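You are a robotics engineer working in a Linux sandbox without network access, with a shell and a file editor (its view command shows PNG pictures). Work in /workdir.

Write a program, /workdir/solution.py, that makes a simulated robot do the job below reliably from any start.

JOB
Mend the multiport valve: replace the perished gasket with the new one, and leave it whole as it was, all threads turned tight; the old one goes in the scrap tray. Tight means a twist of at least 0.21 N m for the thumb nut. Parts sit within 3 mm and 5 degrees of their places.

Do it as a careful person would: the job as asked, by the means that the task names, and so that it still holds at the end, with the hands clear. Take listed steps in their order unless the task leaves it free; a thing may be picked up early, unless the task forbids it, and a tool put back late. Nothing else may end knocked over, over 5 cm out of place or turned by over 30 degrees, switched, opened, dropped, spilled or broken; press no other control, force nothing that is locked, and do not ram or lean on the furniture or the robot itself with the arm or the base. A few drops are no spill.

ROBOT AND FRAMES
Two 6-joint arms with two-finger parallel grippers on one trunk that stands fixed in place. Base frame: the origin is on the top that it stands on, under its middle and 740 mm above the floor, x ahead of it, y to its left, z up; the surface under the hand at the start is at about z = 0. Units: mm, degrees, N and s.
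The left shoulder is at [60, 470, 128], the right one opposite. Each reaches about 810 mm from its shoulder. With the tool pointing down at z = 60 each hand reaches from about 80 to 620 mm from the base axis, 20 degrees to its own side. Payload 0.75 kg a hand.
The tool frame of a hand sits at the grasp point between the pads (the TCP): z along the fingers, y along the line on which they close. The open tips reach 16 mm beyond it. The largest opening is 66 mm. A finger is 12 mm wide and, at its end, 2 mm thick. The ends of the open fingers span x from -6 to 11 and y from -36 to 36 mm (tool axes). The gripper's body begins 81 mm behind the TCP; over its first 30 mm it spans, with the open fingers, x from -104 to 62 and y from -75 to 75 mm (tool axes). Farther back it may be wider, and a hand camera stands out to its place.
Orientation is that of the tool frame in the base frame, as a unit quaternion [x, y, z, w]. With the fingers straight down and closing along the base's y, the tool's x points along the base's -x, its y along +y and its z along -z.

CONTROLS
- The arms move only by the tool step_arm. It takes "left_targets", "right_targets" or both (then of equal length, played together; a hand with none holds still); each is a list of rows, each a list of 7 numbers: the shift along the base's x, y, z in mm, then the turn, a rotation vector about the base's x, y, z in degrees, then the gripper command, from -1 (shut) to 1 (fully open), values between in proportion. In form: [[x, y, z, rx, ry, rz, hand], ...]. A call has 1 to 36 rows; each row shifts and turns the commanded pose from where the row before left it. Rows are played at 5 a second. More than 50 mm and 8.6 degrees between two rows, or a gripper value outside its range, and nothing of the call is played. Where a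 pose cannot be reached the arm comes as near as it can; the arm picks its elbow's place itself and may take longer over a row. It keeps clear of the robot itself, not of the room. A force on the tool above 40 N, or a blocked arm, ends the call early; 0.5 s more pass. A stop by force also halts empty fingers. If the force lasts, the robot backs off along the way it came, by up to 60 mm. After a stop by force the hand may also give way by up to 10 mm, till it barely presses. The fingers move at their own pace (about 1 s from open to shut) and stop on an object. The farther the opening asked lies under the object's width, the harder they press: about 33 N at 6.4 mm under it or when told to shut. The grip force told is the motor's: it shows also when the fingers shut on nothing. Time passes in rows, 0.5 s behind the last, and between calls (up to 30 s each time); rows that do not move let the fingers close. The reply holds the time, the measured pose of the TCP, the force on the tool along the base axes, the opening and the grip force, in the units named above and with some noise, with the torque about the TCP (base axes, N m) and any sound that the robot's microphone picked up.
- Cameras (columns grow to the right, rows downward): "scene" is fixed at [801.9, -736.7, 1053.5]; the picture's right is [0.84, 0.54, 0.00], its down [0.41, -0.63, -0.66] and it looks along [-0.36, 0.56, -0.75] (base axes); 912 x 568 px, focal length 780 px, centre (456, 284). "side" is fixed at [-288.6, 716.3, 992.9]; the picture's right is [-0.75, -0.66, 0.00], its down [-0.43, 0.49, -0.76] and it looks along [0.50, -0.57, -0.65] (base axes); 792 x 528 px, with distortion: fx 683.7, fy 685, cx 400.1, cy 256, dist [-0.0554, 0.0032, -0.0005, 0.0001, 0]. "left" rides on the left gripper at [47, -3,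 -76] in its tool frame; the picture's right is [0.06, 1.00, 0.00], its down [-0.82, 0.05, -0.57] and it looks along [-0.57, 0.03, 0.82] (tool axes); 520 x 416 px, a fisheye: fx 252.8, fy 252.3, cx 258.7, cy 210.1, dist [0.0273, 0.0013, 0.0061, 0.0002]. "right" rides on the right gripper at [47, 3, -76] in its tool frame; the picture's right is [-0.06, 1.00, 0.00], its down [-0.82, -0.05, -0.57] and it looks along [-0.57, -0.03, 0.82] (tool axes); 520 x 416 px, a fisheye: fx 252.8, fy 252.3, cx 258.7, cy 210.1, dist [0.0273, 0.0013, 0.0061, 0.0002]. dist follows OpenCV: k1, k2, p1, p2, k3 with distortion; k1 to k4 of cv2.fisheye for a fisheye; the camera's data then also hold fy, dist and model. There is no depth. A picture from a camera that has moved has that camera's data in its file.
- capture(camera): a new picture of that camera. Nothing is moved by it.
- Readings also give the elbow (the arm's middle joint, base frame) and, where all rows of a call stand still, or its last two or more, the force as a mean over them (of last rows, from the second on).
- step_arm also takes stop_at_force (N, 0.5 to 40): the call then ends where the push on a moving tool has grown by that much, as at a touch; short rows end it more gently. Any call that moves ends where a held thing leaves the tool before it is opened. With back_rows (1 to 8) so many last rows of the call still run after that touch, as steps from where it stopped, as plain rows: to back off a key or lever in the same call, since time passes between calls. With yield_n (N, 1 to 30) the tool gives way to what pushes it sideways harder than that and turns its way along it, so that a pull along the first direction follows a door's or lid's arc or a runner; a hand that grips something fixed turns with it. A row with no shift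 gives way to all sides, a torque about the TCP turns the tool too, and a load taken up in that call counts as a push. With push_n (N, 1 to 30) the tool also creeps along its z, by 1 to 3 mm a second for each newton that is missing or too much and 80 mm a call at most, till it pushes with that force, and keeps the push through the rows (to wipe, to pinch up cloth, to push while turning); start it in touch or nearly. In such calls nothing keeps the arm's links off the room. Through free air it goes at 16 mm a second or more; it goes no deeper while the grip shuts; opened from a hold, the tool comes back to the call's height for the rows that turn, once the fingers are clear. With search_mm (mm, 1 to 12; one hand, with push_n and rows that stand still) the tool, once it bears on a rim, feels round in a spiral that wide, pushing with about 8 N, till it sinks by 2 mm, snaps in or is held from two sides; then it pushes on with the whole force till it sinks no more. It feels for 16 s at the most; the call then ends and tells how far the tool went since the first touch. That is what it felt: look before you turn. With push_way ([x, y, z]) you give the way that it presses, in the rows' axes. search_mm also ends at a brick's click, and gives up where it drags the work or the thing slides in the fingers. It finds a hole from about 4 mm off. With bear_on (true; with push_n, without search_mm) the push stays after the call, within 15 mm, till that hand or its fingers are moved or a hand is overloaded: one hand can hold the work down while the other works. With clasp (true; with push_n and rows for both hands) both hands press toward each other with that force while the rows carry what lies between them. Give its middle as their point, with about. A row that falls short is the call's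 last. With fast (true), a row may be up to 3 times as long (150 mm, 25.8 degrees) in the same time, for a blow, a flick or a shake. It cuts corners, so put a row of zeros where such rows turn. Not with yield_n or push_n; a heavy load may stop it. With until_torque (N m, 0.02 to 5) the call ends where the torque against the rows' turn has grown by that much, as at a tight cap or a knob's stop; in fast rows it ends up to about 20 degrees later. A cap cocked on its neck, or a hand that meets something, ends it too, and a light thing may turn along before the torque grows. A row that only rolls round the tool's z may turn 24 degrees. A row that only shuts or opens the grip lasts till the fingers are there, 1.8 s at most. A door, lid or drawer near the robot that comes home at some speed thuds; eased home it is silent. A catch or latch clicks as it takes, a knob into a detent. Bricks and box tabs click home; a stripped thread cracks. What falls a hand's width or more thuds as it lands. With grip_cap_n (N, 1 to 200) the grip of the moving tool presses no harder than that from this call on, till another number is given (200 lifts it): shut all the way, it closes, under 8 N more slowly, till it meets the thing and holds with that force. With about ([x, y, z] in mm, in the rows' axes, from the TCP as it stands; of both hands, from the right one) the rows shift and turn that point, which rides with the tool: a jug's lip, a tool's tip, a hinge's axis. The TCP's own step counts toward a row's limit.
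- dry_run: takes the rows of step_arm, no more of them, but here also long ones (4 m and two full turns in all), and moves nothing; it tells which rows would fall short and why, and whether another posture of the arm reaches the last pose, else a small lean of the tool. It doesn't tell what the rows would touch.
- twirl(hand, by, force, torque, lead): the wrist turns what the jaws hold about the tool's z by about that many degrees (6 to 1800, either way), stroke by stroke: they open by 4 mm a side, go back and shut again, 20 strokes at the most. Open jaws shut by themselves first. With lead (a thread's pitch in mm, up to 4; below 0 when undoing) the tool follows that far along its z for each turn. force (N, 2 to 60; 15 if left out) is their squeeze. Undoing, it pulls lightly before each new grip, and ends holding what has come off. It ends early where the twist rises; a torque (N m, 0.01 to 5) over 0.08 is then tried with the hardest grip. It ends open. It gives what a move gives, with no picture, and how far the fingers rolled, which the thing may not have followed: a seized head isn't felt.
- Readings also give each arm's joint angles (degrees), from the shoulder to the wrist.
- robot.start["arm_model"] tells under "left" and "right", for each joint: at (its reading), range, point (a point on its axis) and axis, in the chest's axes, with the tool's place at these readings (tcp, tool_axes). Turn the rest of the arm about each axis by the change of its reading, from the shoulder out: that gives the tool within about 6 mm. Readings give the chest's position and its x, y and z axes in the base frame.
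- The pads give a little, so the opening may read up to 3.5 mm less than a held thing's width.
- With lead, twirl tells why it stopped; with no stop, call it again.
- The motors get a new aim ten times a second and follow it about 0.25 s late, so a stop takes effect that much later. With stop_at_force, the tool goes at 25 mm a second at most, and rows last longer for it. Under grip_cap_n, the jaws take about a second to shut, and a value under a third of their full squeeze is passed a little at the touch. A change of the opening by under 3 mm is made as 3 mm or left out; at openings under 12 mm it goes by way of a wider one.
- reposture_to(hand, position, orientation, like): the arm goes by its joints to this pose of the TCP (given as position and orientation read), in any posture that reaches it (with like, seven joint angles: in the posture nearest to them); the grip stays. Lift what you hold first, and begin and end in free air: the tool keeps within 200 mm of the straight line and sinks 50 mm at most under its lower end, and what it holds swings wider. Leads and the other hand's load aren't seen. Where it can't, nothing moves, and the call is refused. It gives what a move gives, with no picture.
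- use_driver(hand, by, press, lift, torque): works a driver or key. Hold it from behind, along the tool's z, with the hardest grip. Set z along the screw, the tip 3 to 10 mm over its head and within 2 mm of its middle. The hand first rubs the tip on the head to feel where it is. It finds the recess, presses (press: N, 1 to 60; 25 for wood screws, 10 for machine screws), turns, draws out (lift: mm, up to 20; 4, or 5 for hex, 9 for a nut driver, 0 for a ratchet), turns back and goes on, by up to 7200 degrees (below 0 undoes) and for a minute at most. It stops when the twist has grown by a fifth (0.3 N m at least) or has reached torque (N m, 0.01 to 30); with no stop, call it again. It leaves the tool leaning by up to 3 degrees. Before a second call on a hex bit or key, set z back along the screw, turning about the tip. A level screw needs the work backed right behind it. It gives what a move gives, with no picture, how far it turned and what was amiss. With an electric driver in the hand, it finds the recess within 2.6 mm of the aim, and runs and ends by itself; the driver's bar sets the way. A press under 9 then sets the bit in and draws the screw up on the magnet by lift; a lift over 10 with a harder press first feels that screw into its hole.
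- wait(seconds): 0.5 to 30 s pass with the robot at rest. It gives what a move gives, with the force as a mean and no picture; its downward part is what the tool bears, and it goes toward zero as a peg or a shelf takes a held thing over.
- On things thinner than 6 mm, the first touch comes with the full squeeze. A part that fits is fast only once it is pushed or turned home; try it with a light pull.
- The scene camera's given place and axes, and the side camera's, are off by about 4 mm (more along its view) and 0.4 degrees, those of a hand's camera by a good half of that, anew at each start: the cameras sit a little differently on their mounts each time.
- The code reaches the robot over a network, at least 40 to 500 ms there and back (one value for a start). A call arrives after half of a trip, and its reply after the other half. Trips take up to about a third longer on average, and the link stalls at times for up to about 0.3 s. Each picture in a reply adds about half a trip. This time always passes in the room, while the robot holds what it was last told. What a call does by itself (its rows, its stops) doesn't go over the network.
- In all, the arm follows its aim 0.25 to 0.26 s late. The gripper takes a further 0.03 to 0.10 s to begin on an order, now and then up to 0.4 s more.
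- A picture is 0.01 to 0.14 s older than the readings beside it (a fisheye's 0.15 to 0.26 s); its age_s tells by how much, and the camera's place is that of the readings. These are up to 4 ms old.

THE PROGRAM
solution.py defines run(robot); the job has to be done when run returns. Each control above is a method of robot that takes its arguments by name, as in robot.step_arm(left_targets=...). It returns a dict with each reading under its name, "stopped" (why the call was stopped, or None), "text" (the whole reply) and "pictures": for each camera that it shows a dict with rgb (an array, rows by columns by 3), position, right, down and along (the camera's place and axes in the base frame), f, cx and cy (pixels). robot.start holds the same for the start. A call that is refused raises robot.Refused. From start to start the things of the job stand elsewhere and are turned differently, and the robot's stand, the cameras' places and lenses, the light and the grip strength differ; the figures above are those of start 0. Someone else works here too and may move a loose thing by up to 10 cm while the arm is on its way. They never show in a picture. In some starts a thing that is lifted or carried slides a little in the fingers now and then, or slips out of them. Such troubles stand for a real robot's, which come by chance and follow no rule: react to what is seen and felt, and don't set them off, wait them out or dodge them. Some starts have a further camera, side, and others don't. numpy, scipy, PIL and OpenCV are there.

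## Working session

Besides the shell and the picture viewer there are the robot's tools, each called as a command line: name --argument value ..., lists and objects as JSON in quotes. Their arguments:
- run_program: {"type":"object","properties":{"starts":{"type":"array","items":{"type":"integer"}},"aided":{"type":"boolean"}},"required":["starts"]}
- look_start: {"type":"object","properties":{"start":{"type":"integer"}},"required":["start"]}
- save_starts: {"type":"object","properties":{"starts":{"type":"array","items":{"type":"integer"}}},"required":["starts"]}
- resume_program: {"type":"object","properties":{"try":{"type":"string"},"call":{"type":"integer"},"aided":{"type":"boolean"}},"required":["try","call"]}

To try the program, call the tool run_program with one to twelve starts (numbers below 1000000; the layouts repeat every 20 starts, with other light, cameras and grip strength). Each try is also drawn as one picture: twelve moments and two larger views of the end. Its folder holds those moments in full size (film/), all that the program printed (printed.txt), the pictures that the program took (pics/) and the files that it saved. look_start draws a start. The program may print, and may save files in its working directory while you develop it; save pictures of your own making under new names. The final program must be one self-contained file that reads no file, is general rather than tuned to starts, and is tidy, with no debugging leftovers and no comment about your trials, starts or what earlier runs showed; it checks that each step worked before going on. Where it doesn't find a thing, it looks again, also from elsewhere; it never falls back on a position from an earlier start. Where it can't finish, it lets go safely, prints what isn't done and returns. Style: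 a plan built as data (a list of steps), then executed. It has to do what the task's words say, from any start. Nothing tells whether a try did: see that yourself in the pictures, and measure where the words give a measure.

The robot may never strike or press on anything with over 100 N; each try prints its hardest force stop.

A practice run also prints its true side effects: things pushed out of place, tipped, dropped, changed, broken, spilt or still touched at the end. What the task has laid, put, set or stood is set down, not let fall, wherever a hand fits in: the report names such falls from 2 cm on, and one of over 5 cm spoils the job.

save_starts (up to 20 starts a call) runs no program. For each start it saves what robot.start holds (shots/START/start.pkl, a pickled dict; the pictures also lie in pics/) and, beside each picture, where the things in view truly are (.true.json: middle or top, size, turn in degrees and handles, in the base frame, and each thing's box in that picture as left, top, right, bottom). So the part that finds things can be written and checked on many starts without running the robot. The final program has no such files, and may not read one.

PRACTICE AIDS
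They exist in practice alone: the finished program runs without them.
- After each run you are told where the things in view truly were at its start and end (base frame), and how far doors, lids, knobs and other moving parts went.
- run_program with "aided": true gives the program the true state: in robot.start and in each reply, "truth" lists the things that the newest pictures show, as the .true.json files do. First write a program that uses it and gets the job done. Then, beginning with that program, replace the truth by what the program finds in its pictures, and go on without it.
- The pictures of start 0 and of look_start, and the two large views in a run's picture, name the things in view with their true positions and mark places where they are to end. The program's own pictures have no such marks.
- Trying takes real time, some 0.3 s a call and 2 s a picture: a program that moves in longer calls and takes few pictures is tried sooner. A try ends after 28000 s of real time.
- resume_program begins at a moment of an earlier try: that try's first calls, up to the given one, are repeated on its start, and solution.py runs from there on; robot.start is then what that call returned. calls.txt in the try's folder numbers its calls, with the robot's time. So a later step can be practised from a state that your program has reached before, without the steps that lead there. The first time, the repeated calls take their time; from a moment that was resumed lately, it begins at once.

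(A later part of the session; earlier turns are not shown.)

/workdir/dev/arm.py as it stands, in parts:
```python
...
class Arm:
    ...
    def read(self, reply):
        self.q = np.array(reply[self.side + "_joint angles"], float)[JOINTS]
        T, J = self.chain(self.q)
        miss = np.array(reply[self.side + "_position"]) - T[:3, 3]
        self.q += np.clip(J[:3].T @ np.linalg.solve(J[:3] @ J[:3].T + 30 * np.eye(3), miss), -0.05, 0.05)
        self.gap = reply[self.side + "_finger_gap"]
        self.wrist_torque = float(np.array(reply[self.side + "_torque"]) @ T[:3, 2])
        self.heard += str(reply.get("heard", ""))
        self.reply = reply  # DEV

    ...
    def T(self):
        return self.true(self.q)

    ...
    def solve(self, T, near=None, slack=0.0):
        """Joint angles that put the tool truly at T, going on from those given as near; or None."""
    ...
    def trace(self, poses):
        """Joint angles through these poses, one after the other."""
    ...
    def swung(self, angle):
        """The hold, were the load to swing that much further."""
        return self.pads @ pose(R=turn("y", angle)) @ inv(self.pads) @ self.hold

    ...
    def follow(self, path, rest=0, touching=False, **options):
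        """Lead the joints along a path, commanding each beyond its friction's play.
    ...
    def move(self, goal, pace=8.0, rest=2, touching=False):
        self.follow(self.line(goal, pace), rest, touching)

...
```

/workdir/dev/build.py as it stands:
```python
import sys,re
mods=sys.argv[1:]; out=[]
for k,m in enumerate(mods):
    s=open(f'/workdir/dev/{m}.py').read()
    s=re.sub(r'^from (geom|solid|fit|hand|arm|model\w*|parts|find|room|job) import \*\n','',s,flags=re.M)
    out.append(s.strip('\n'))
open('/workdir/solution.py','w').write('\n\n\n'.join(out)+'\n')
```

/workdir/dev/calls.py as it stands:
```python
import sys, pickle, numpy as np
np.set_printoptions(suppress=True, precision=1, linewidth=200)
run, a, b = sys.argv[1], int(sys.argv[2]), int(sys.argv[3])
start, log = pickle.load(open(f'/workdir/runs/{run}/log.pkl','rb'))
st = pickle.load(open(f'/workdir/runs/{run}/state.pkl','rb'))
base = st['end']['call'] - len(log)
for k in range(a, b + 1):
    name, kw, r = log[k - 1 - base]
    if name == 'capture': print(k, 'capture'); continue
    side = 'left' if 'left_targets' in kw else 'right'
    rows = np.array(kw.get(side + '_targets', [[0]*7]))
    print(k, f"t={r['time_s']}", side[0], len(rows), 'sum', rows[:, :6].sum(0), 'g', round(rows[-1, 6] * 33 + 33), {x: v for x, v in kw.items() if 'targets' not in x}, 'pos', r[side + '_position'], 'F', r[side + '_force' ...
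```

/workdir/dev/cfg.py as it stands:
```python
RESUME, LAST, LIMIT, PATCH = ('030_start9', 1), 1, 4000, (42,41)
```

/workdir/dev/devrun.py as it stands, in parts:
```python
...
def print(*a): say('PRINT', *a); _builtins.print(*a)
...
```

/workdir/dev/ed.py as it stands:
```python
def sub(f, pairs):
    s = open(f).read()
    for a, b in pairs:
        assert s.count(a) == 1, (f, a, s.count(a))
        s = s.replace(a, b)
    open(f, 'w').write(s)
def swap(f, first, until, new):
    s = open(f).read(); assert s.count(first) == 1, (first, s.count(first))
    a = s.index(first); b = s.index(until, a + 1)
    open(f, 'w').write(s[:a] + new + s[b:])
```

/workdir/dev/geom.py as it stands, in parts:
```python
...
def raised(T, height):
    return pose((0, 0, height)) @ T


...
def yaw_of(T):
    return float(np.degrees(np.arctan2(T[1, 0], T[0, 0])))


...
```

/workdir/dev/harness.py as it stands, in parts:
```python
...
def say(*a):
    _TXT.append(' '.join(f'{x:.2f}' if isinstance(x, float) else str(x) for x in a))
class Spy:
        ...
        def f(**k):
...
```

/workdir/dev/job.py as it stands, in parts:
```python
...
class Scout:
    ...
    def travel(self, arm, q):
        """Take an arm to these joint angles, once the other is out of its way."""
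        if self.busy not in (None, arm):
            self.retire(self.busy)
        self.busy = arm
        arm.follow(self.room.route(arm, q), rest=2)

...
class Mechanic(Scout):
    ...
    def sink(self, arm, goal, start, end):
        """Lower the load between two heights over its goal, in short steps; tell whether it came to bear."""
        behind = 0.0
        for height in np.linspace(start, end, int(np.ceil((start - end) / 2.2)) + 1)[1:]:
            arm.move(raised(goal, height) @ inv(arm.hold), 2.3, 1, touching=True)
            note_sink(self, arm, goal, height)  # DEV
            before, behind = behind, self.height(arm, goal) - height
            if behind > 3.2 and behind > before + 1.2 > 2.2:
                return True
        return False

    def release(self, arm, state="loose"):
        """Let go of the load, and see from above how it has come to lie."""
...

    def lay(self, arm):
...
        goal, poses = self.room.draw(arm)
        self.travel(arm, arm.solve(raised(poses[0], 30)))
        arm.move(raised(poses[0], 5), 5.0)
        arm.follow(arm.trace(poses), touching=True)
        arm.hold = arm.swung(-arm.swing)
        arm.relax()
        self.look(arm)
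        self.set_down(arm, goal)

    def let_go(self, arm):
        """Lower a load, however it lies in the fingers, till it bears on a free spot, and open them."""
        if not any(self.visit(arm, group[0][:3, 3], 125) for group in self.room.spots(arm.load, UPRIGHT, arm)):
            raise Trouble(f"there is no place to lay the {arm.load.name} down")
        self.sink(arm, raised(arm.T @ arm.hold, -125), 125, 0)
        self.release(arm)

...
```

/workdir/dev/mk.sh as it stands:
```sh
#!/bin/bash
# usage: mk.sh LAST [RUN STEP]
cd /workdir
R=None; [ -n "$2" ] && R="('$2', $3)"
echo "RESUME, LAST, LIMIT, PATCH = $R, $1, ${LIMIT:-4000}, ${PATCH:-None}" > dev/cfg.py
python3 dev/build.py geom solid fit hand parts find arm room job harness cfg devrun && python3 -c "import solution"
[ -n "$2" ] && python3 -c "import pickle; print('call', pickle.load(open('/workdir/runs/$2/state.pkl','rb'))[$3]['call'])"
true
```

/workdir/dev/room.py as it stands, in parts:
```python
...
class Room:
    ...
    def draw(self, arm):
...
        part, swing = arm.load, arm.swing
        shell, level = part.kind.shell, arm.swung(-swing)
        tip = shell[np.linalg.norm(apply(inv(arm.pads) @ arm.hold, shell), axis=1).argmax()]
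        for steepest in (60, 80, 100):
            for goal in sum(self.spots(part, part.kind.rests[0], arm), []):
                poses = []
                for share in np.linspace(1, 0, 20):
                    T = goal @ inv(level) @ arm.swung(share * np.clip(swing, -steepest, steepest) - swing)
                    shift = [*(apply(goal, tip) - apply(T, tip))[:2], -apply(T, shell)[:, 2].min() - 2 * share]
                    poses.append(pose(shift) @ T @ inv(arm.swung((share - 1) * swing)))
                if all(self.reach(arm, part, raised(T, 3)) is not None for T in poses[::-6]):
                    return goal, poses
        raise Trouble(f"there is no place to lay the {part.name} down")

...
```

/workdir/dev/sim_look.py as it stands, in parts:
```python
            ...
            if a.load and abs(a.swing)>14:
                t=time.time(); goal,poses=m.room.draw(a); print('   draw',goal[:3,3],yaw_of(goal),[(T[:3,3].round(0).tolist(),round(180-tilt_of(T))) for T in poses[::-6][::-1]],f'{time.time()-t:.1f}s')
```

```bash
cd /workdir; cut -c1-220 runs/032_start9/say.txt; cd dev; python3 calls.py 032_start9 46 51 | cut -c1-160; cd ..;  PATCH="(44,43)" dev/mk.sh 1 030_start19 1
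```

```text
  #1 t=83.3 step_arm ['stops so far: 1, the hardest at 41 N'] 
  #2 t=87.5 step_arm ['stops so far: 1, the hardest at 41 N'] 
wide lever 0.05 24/0.33 30/0.40 60/0.60 56/0.56 54/0.54 53/0.51 19/0.19 26/0.24 37/0.27 25/0.22 16/0.17 15/0.18 22/0.31 23/0.31 18/0.20
#45 t=88 look left arm [0. 0. 0. 0. 0. 0.] lever:60/0.60 new gasket:238/0.90
       lever moved [ 15.8  -4.5   4.1 -20.6 -66.7   1.2] at [319.7 429.1 148. ] y34 t75.6 true [310, 428, 127] y-12 t81 err [-7.6 -1.6 -0.7]
  #4 t=90.7 step_arm ['stops so far: 1, the hardest at 41 N'] 
  #5 t=93.0 step_arm ['stops so far: 1, the hardest at 41 N'] 
  #6 t=97.8 step_arm ['stops so far: 1, the hardest at 41 N'] 
  #7 t=98.7 step_arm ['stops so far: 1, the hardest at 41 N'] 
wide lever 0.56 88/0.87
#50 t=99 look left arm [0. 0. 0. 0. 0. 0.] lever:88/0.87
       lever moved [ 6.1 -2.7  0.5 -1.7  0.3 -6.9] at [301.  429.9  -0.2] y-6 t3.5 true [280, 433, 9] y-7 t5 err [-5.3  0.3 -0.7]
  #9 t=100.5 step_arm ['stops so far: 1, the hardest at 41 N'] 
  #10 t=101.8 step_arm ['stops so far: 1, the hardest at 41 N'] 
#52 t=102    sink 2.9 [-0.2  0.3  1.9] F [-5.9, 1.4, -0.2]
  #11 t=102.9 step_arm ['stops so far: 1, the hardest at 41 N'] 
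#53 t=103    sink 0.8 [ 0.5 -0.4  0.2] F [1.9, -1.0, 4.9]
  #12 t=104.0 step_arm ['stops so far: 1, the hardest at 41 N'] 
#54 t=104    sink -1.4 [ 1.4 -0.5 -0.6] F [5.3, -0.5, 11.1]
  #13 t=105.3 step_arm ['stops so far: 1, the hardest at 41 N'] 
#55 t=105    sink -3.5 [ 1.6 -0.6 -1.2] F [1.7, -1.4, 19.5]
  #14 t=106.8 step_arm ['stops so far: 1, the hardest at 41 N'] 
#56 t=107    sink -5.6 [ 1.6 -0.7 -1.7] F [-3.8, -0.4, 30.4]
  #15 t=107.7 step_arm ['stops so far: 1, the hardest at 41 N'] 
  #16 t=108.9 step_arm ['stops so far: 1, the hardest at 41 N'] 
  #17 t=111.6 step_arm ['stops so far: 1, the hardest at 41 N'] 
#60 t=112 look left arm [0. 0. 0. 0. 0. 0.] lever:85/0.93 new gasket:4/1.00
       lever moved [-1.6 -0.2  1.6 -0.2  0.6 -0.2] at [297.1 431.7  -0.1] y0 t4.0 true [276, 431, 9] y0 t4 err [-5.5  0.7 -0.7]
==== step 1 park ('lever',) #60 t=112 real 17 cpu 1
PRINT reached the end #60 t=112 real 17
46 t=90.7 l 8 sum [-49.5  16.4 -77.2   0.8  14.7   0.4] g 0 {} pos [264.8, 447.3, 92.9] F [0.2, -0.2, 2.8] gap 28.6 32.9  
47 t=93.0 l 8 sum [ -0.6  -0.2 -23.7   0.4  -0.3  -0.2] g 0 {} pos [265.2, 446.8, 72.0] F [0.0, -0.3, 14.8] gap 28.6 32.8  
48 t=97.8 l 20 sum [ 43.6 -18.  -42.8  -4.  -10.4  -0.1] g 0 {} pos [305.3, 430.4, 24.3] F [5.1, -1.5, 2.9] gap 28.6 32.9  
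49 t=98.7 l 1 sum [-0.   0.7 -0.4  0.1  0.   0.1] g 0 {} pos [305.4, 430.3, 24.3] F [2.3, -0.1, 3.1] gap 28.6 33.3  
50 capture
51 t=100.5 l 4 sum [-6.9  2.6  6.6  0.9 -0.4  7.5] g 0 {} pos [300.4, 432.1, 29.3] F [6.8, -2.6, -2.6] gap 28.6 32.6  
call 31
```

resume_program --try "030_start19" --call 44 --aided true

```text
start 19: the program ran to its end; ended at 117 s after 12 calls; force stops 1, the hardest at 47 N; side effects: valve lever is still touched; picture: runs/033_start19/film.png
truly, at the start (base frame, mm): new gasket middle [395.0, 296.0, 16.0], turned -80.0 degrees; valve cover middle [258.0, 50.0, 100.0], turned -90.0 degrees; thumb nut middle [324.0, 50.0, 104.0], turned -90.0 degrees; thumb nut middle [205.0, 126.0, 104.0], turned -90.0 degrees; thumb nut middle [204.0, -26.0, 104.0], turned -90.0 degrees; selector lever middle [215.0, 50.0, 139.0], turned -90.0 degrees; valve scrap top [297.0, -265.0, 4.0], turned -86.0 degrees; packing card middle [395.0, 296.0, 6.0], turned -90.0 degrees; leaflet middle [585.0, -35.0, 133.0], turned -94.0 degrees; scrap tray middle [297.0, -265.0, 16.0], turned -86.0 degrees
truly, at the end (base frame, mm): new gasket middle [395.0, 296.0, 16.0], turned -80.0 degrees; valve rotor middle [240.0, 50.0, 110.0], turned -90.0 degrees; valve cover middle [258.0, 50.0, 100.0], turned -90.0 degrees; thumb nut middle [324.0, 50.0, 104.0], turned -90.0 degrees; thumb nut middle [205.0, 126.0, 104.0], turned -90.0 degrees; thumb nut middle [204.0, -26.0, 104.0], turned -90.0 degrees; selector lever middle [156.0, 263.0, 10.0], turned -90.0 degrees; valve scrap top [297.0, -265.0, 4.0], turned -86.0 degrees; packing card middle [395.0, 296.0, 6.0], turned -90.0 degrees; scrap tray middle [297.0, -265.0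, 16.0], turned -86.0 degrees
CRASH
```

```bash
cd /workdir; cut -c1-220 runs/033_start19/say.txt; cd dev; python3 calls.py 033_start19 48 53 | cut -c1-160
```

```text
wide lever 0.10 28/0.57 29/0.63 20/0.30 17/0.09 17/0.08 3/0.03 4/0.04 4/0.03 11/0.09 28/0.30 29/0.39 27/0.32 22/0.23 23/0.24 15/0.22
#47 t=98 look left arm [-0.6  0.1 -0.2  0.   0.2  0.2] lever:29/0.63 cover:104/0.77 rotor:9/0.92 new gasket:194/0.87 nut 1:37/0.77 nut 2:45/0.90 body:97/0.75
       lever moved [  10.6   -3.9   17.5  -46.5 -122.1   -0.9] at [182.2 257.2 140.8] y87 t134.4 true [179, 247, 115] y-76 t137 err [-0.6 -2.3  1.2]
#52 t=111 look left arm [0. 0. 0. 0. 0. 0.] lever:72/0.79 new gasket:18/0.99
       lever moved [ 3.4 -1.5  4.1 -0.1 -0.5 -5.5] at [185.2 255.    3.7] y-6 t6.2 true [159, 261, 9] y-7 t4 err [-0.6 -2.8  1.8]
#54 t=114    sink 2.9 [ 2.1 -2.2  3.8] F [5.5, -8.7, 7.8]
#55 t=115    sink 0.8 [ 2.1 -2.2  3.8] F [3.1, -2.4, 27.5]
  #12 t=116.7 step_arm ['stops so far: 1, the hardest at 47 N', 'stopped in row 4 (left hand): the force on the tool passed its limit at 47 N (the readings are from after the stop); the commanded pose is now the measured
Traceback (most recent call last):
  File "solution.py", line 1935, in run
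    m.recover()
    ~~~~~~~~~^^
  File "solution.py", line 1778, in recover
    self.lay(arm)
    ~~~~~~~~^^^^^
  File "solution.py", line 1577, in lay
    self.set_down(arm, goal)
    ~~~~~~~~~~~~~^^^^^^^^^^^
  File "solution.py", line 1561, in set_down
    if not self.sink(arm, goal, 5, -12) or self.height(arm, goal) > 5:
           ~~~~~~~~~^^^^^^^^^^^^^^^^^^^
  File "solution.py", line 1541, in sink
    arm.move(raised(goal, height) @ inv(arm.hold), 2.3, 1, touching=True)
    ~~~~~~~~^^^^^^^^^^^^^^^^^^^^^^^^^^^^^^^^^^^^^^^^^^^^^^^^^^^^^^^^^^^^^
  File "solution.py", line 957, in move
    self.follow(self.line(goal, pace), rest, touching)
    ~~~~~~~~~~~^^^^^^^^^^^^^^^^^^^^^^^^^^^^^^^^^^^^^^^
  File "solution.py", line 948, in follow
    if self.play(steps[k:k + 35], **options):
       ~~~~~~~~~^^^^^^^^^^^^^^^^^^^^^^^^^^^^
  File "solution.py", line 923, in play
    raise Trouble(reply["stopped"])
<run_path>.Trouble: stopped in row 4 (left hand): the force on the tool passed its limit at 47 N (the readings are from after the stop); the commanded pose is now the measured one

48 t=103.7 l 12 sum [-44.4  11.4 -48.7  38.7  38.6  42. ] g 0 {} pos [139.0, 288.5, 100.2] F [-4.4, 4.3, -0.7] gap 28.6 33.4  
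49 t=105.9 l 8 sum [ -3.6   2.8 -26.7  -0.    0.1  -0.8] g 0 {} pos [136.7, 288.0, 80.7] F [0.6, 2.6, 25.9] gap 28.6 33.3  
50 t=110.5 l 20 sum [ 53.8 -19.5 -55.6 -20.6 -49.9  -2.3] g 0 {} pos [188.3, 269.5, 17.6] F [1.8, -4.3, 4.2] gap 28.0 32.9  
51 t=111.3 l 1 sum [ 0.8 -3.2 -2.  -0.6 -0.6 -0.7] g 0 {} pos [190.0, 266.8, 17.5] F [0.4, -0.3, 12.3] gap 28.0 33.8  
52 capture
53 t=112.9 l 4 sum [-4.   6.3 -0.3  1.9  2.7  7. ] g 0 {} pos [187.3, 271.2, 17.6] F [-0.9, 1.7, 3.7] gap 28.0 33.3  
```

```bash
cd /workdir/dev; python3 - <<'E'
from ed import *
swap('job.py','    def lay(self, arm):','    def let_go','''    def lay(self, arm):
        """Put down a load that has swung in the fingers."""
        poses = self.room.draw(arm)
        self.travel(arm, arm.solve(raised(poses[0], 30)))
        arm.move(raised(poses[0], 16), 5.0, 1)
        self.sink(arm, poses[0] @ arm.hold, 16, -8)
        offsets = np.linspace(arm.T[2, 3] - poses[0][2, 3] - 1, 0, len(poses))
        arm.follow(arm.trace([raised(T, offset) for T, offset in zip(poses, offsets)]), touching=True)
        arm.hold = arm.swung(-arm.swing)
        self.release(arm)

''')
sub('job.py',[("            if behind > 3.2 and behind > before + 1.2 > 2.2:","            if (behind > 3.2 and behind > before + 1.2 > 2.2) or (behind > 1 and arm.borne > 19):")])
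sub('arm.py',[("""        self.gap = reply[self.side + "_finger_gap"]
""","""        self.gap, self.borne = reply[self.side + "_finger_gap"], reply[self.side + "_force"][2]
""")])
sub('room.py',[("""[:, 2].min() - 2 * share]""","""[:, 2].min()]"""),("                    return goal, poses\n","                    return poses\n"),
('''"""A free spot, and the tool's poses that draw a swung load's far end over the table till it lies level there."""''','''"""The tool's poses that draw a swung load over its far end, on a free spot, till it lies level."""''')])
sub('sim_look.py',[("goal,poses=m.room.draw(a); print('   draw',goal[:3,3],yaw_of(goal),","poses=m.room.draw(a); print('   draw',")])
E
cd ..; python3 - <<'E'
import re,glob,numpy as np
# force at sink steps that were still free (behind<1)
F=[]
for d in glob.glob('runs/030*')+glob.glob('runs/026*'):
    for l in open(d+'/say.txt'):
        m=re.search(r'sink (\S+) \[([^\]]*)\] F \[([^\]]*)\]',l)
        if m:
            h=float(m.group(1)); p=np.array(m.group(2).split(),float); f=[float(x) for x in m.group(3).split(',')]
            F.append((h,p[2],f[2]))
F=np.array(F); free=F[(F[:,0]-F[:,1]>-1)]; print(len(F),np.percentile(free[:,2],[50,90,99,100]), np.percentile(F[:,2],[50,90,99,100]))
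E
PATCH="(44,43)" dev/mk.sh 1 030_start19 1
```

```text
1880 [ 2.2    6.    11.396 15.8  ] [ 3.2   13.61  22.342 31.1  ]
call 31
```

resume_program --try "030_start19" --call 44 --aided true

```text
start 19: the program ran to its end; ended at 122 s after 17 calls; force stops 0; side effects: none; picture: runs/034_start19/film.png
truly, at the start (base frame, mm): new gasket middle [395.0, 296.0, 16.0], turned -80.0 degrees; valve cover middle [258.0, 50.0, 100.0], turned -90.0 degrees; thumb nut middle [324.0, 50.0, 104.0], turned -90.0 degrees; thumb nut middle [205.0, 126.0, 104.0], turned -90.0 degrees; thumb nut middle [204.0, -26.0, 104.0], turned -90.0 degrees; selector lever middle [215.0, 50.0, 139.0], turned -90.0 degrees; valve scrap top [297.0, -265.0, 4.0], turned -86.0 degrees; packing card middle [395.0, 296.0, 6.0], turned -90.0 degrees; leaflet middle [585.0, -35.0, 133.0], turned -94.0 degrees; scrap tray middle [297.0, -265.0, 16.0], turned -86.0 degrees
truly, at the end (base frame, mm): new gasket middle [395.0, 296.0, 16.0], turned -80.0 degrees; valve rotor middle [240.0, 50.0, 110.0], turned -90.0 degrees; valve cover middle [258.0, 50.0, 100.0], turned -90.0 degrees; thumb nut middle [324.0, 50.0, 104.0], turned -90.0 degrees; thumb nut middle [205.0, 126.0, 104.0], turned -90.0 degrees; thumb nut middle [204.0, -26.0, 104.0], turned -90.0 degrees; selector lever middle [157.0, 262.0, 9.0], turned -99.0 degrees; valve scrap top [297.0, -265.0, 4.0], turned -86.0 degrees; packing card middle [395.0, 296.0, 6.0], turned -90.0 degrees; scrap tray middle [297.0, -265.0, 16.0], turned -86.0 degrees
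reached the end #61 t=122 real 24
```

```bash
cd /workdir; cut -c1-220 runs/034_start19/say.txt; cd dev; python3 calls.py 034_start19 48 62 | cut -c1-160
```

```text
wide lever 0.05 33/0.67 32/0.70 25/0.31 18/0.10 14/0.07 3/0.03 6/0.06 5/0.04 12/0.09 26/0.27 26/0.28 28/0.32 23/0.23 23/0.22 13/0.17
#47 t=98 look left arm [-0.9 -0.1  0.  -0.   0.2  0. ] lever:32/0.70 cover:107/0.79 rotor:9/0.92 new gasket:198/0.89 nut 1:38/0.79 nut 2:45/0.90 body:100/0.77
       lever moved [  12.2   -4.3   14.8  -49.4 -124.7   -2. ] at [183.1 256.1 138.6] y87 t137.8 true [179, 248, 115] y-76 t137 err [ 0.7 -5.6 -0.4]
#50 t=106    sink 13.8 [ 0.9 -0.8 14. ] F [0.2, 0.1, -5.3]
#51 t=107    sink 11.6 [-0.6  1.  10.1] F [1.4, -1.2, 3.3]
#52 t=108    sink 9.5 [-0.1  0.3  8.6] F [-3.9, 4.4, 2.1]
#53 t=109    sink 7.3 [ 0.1 -0.1  7.2] F [-3.3, 4.3, 1.2]
#54 t=110    sink 5.1 [-0.4  0.5  5. ] F [2.5, -1.8, 6.1]
#55 t=111    sink 2.9 [-0.4  0.1  4.6] F [-1.6, 3.1, 10.9]
#56 t=112    sink 0.7 [-0.5  0.3  4.5] F [3.2, -0.8, 16.5]
wide lever 0.62 84/0.83
#61 t=122 look left arm [0. 0. 0. 0. 0. 0.] lever:84/0.83 new gasket:60/0.86 body:33/0.73
       lever moved [  3.8  -2.4 -10.4  -0.3   1.1  -8.2] at [185.9 253.8   0.7] y-9 t3.2 true [157, 262, 9] y-9 t4 err [ 2.7 -4.  -0. ]
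==== step 1 park ('lever',) #61 t=122 real 24 cpu 3
PRINT reached the end #61 t=122 real 24
48 t=103.7 l 12 sum [-42.8   9.2 -43.5  42.4  40.1  41.1] g 0 {} pos [140.8, 285.8, 105.2] F [-4.4, 4.4, -0.5] gap 28.4 33.4  
49 t=105.2 l 5 sum [ -3.7   3.1 -15.4  -0.1   0.1  -0.6] g 0 {} pos [138.9, 286.1, 91.2] F [1.2, -0.8, 3.1] gap 28.4 33.1  
50 t=106.2 l 2 sum [ 5.4 -4.6  5.4 -2.  -1.7  0.3] g 0 {} pos [140.7, 284.5, 91.9] F [0.2, 0.1, -5.3] gap 28.4 33.0  
51 t=107.4 l 3 sum [-5.3  3.8 -8.4  2.   1.5  0.1] g 0 {} pos [139.2, 286.3, 87.9] F [1.4, -1.2, 3.3] gap 28.4 33.2  
52 t=108.3 l 2 sum [ 3.1 -4.3 -0.9 -1.  -0.4 -0.2] g 0 {} pos [139.7, 285.5, 86.2] F [-3.9, 4.4, 2.1] gap 28.4 32.9  
53 t=109.3 l 2 sum [ 0.   0.1 -2.2  0.  -0.  -0. ] g 0 {} pos [139.7, 285.0, 84.9] F [-3.3, 4.3, 1.2] gap 28.4 33.6  
54 t=110.3 l 2 sum [-2.9  4.7 -3.5  0.8  0.5 -0.2] g 0 {} pos [139.4, 285.5, 82.7] F [2.5, -1.8, 6.1] gap 28.4 32.8  
55 t=111.3 l 2 sum [ 3.4 -4.  -1.  -0.7 -0.6 -0. ] g 0 {} pos [139.3, 285.3, 82.5] F [-1.6, 3.1, 10.9] gap 28.4 33.1  
56 t=112.4 l 3 sum [-3.5  4.1 -3.3  0.7  0.6 -0. ] g 0 {} pos [139.3, 285.3, 82.3] F [3.2, -0.8, 16.5] gap 28.4 33.0  
57 t=117.2 l 20 sum [ 53.4 -18.5 -53.7 -22.3 -51.7  -3.8] g 0 {} pos [192.1, 265.4, 29.0] F [-3.3, 4.9, 28.6] gap 28.6 33.1  
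58 t=118.0 l 1 sum [ 2.  -5.5  9.5 -1.3 -0.6 -0.1] g 0 {} pos [192.1, 265.3, 28.8] F [0.9, -1.2, -4.0] gap 28.6 33.2  
59 t=119.2 l 2 sum [0. 0. 0. 0. 0. 0.] g 46 {'grip_cap_n': 200.0} pos [192.1, 265.2, 28.9] F [0.5, 0.0, -4.0] gap 45.5 0.1  
60 t=121.7 l 10 sum [ 1.7 -1.9 41.6 -0.9 -0.4  0.2] g 46 {} pos [191.9, 264.8, 68.1] F [0.0, 0.7, -5.6] gap 45.5 0.2  
61 captureTraceback (most recent call last):
  File "/workdir/dev/calls.py", line 8, in <module>
    name, kw, r = log[k - 1 - base]
                  ~~~^^^^^^^^^^^^^^
IndexError: list index out of range
```

```bash
cd /workdir; PATCH="(302,301)" dev/mk.sh 11 030_start22 10
```

```text
call 291
```

resume_program --try "030_start22" --call 302 --aided true

```text
start 22: the program ran to its end; ended at 1332 s after 287 calls; force stops 0; side effects: none; picture: runs/035_start22/film.png
truly, at the start (base frame, mm): new gasket middle [142.0, 255.0, 16.0], turned -100.0 degrees; valve cover middle [158.0, 0.0, 100.0], turned -90.0 degrees; thumb nut middle [224.0, 0.0, 104.0], turned -90.0 degrees; thumb nut middle [105.0, 76.0, 104.0], turned -90.0 degrees; thumb nut middle [104.0, -76.0, 104.0], turned -90.0 degrees; selector lever middle [114.0, 0.0, 139.0], turned -90.0 degrees; valve scrap top [131.0, -189.0, 4.0], turned -88.0 degrees; leaflet middle [496.0, -25.0, 133.0], turned -87.0 degrees; packing card middle [142.0, 255.0, 6.0], turned -110.0 degrees; scrap tray middle [131.0, -189.0, 16.0], turned -88.0 degrees
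truly, at the end (base frame, mm): new gasket middle [142.0, 255.0, 16.0], turned -100.0 degrees; valve rotor middle [535.0, 340.0, 33.0], turned 44.0 degrees; valve cover middle [333.0, 379.0, 25.0], turned -1.0 degrees; thumb nut middle [324.0, 48.0, 23.0], turned 55.0 degrees; thumb nut middle [230.0, 157.0, 23.0], turned -33.0 degrees; thumb nut middle [311.0, -68.0, 23.0], turned 89.0 degrees; selector lever middle [294.0, 173.0, 9.0], turned 1.0 degrees; perished gasket middle [304.0, -188.0, 4.0], turned -90.0 degrees; valve scrap top [125.0, -201.0, 4.0], turned -88.0 degrees; packing card middle [142.0, 255.0, 6.0], turned -110.0 degrees; scrap tray middle [125.0, -201.0, 16.0], turned -88.0 degrees
scrap old gasket: the old gasket does not stay in sight
scrap old gasket: the old gasket does not stay in sight
scrap old gasket: the old gasket does not stay in sight
scrap old gasket: the old gasket does not stay in sight
scrap old gasket: the old gasket does not stay in sight
Not done from step 10
```

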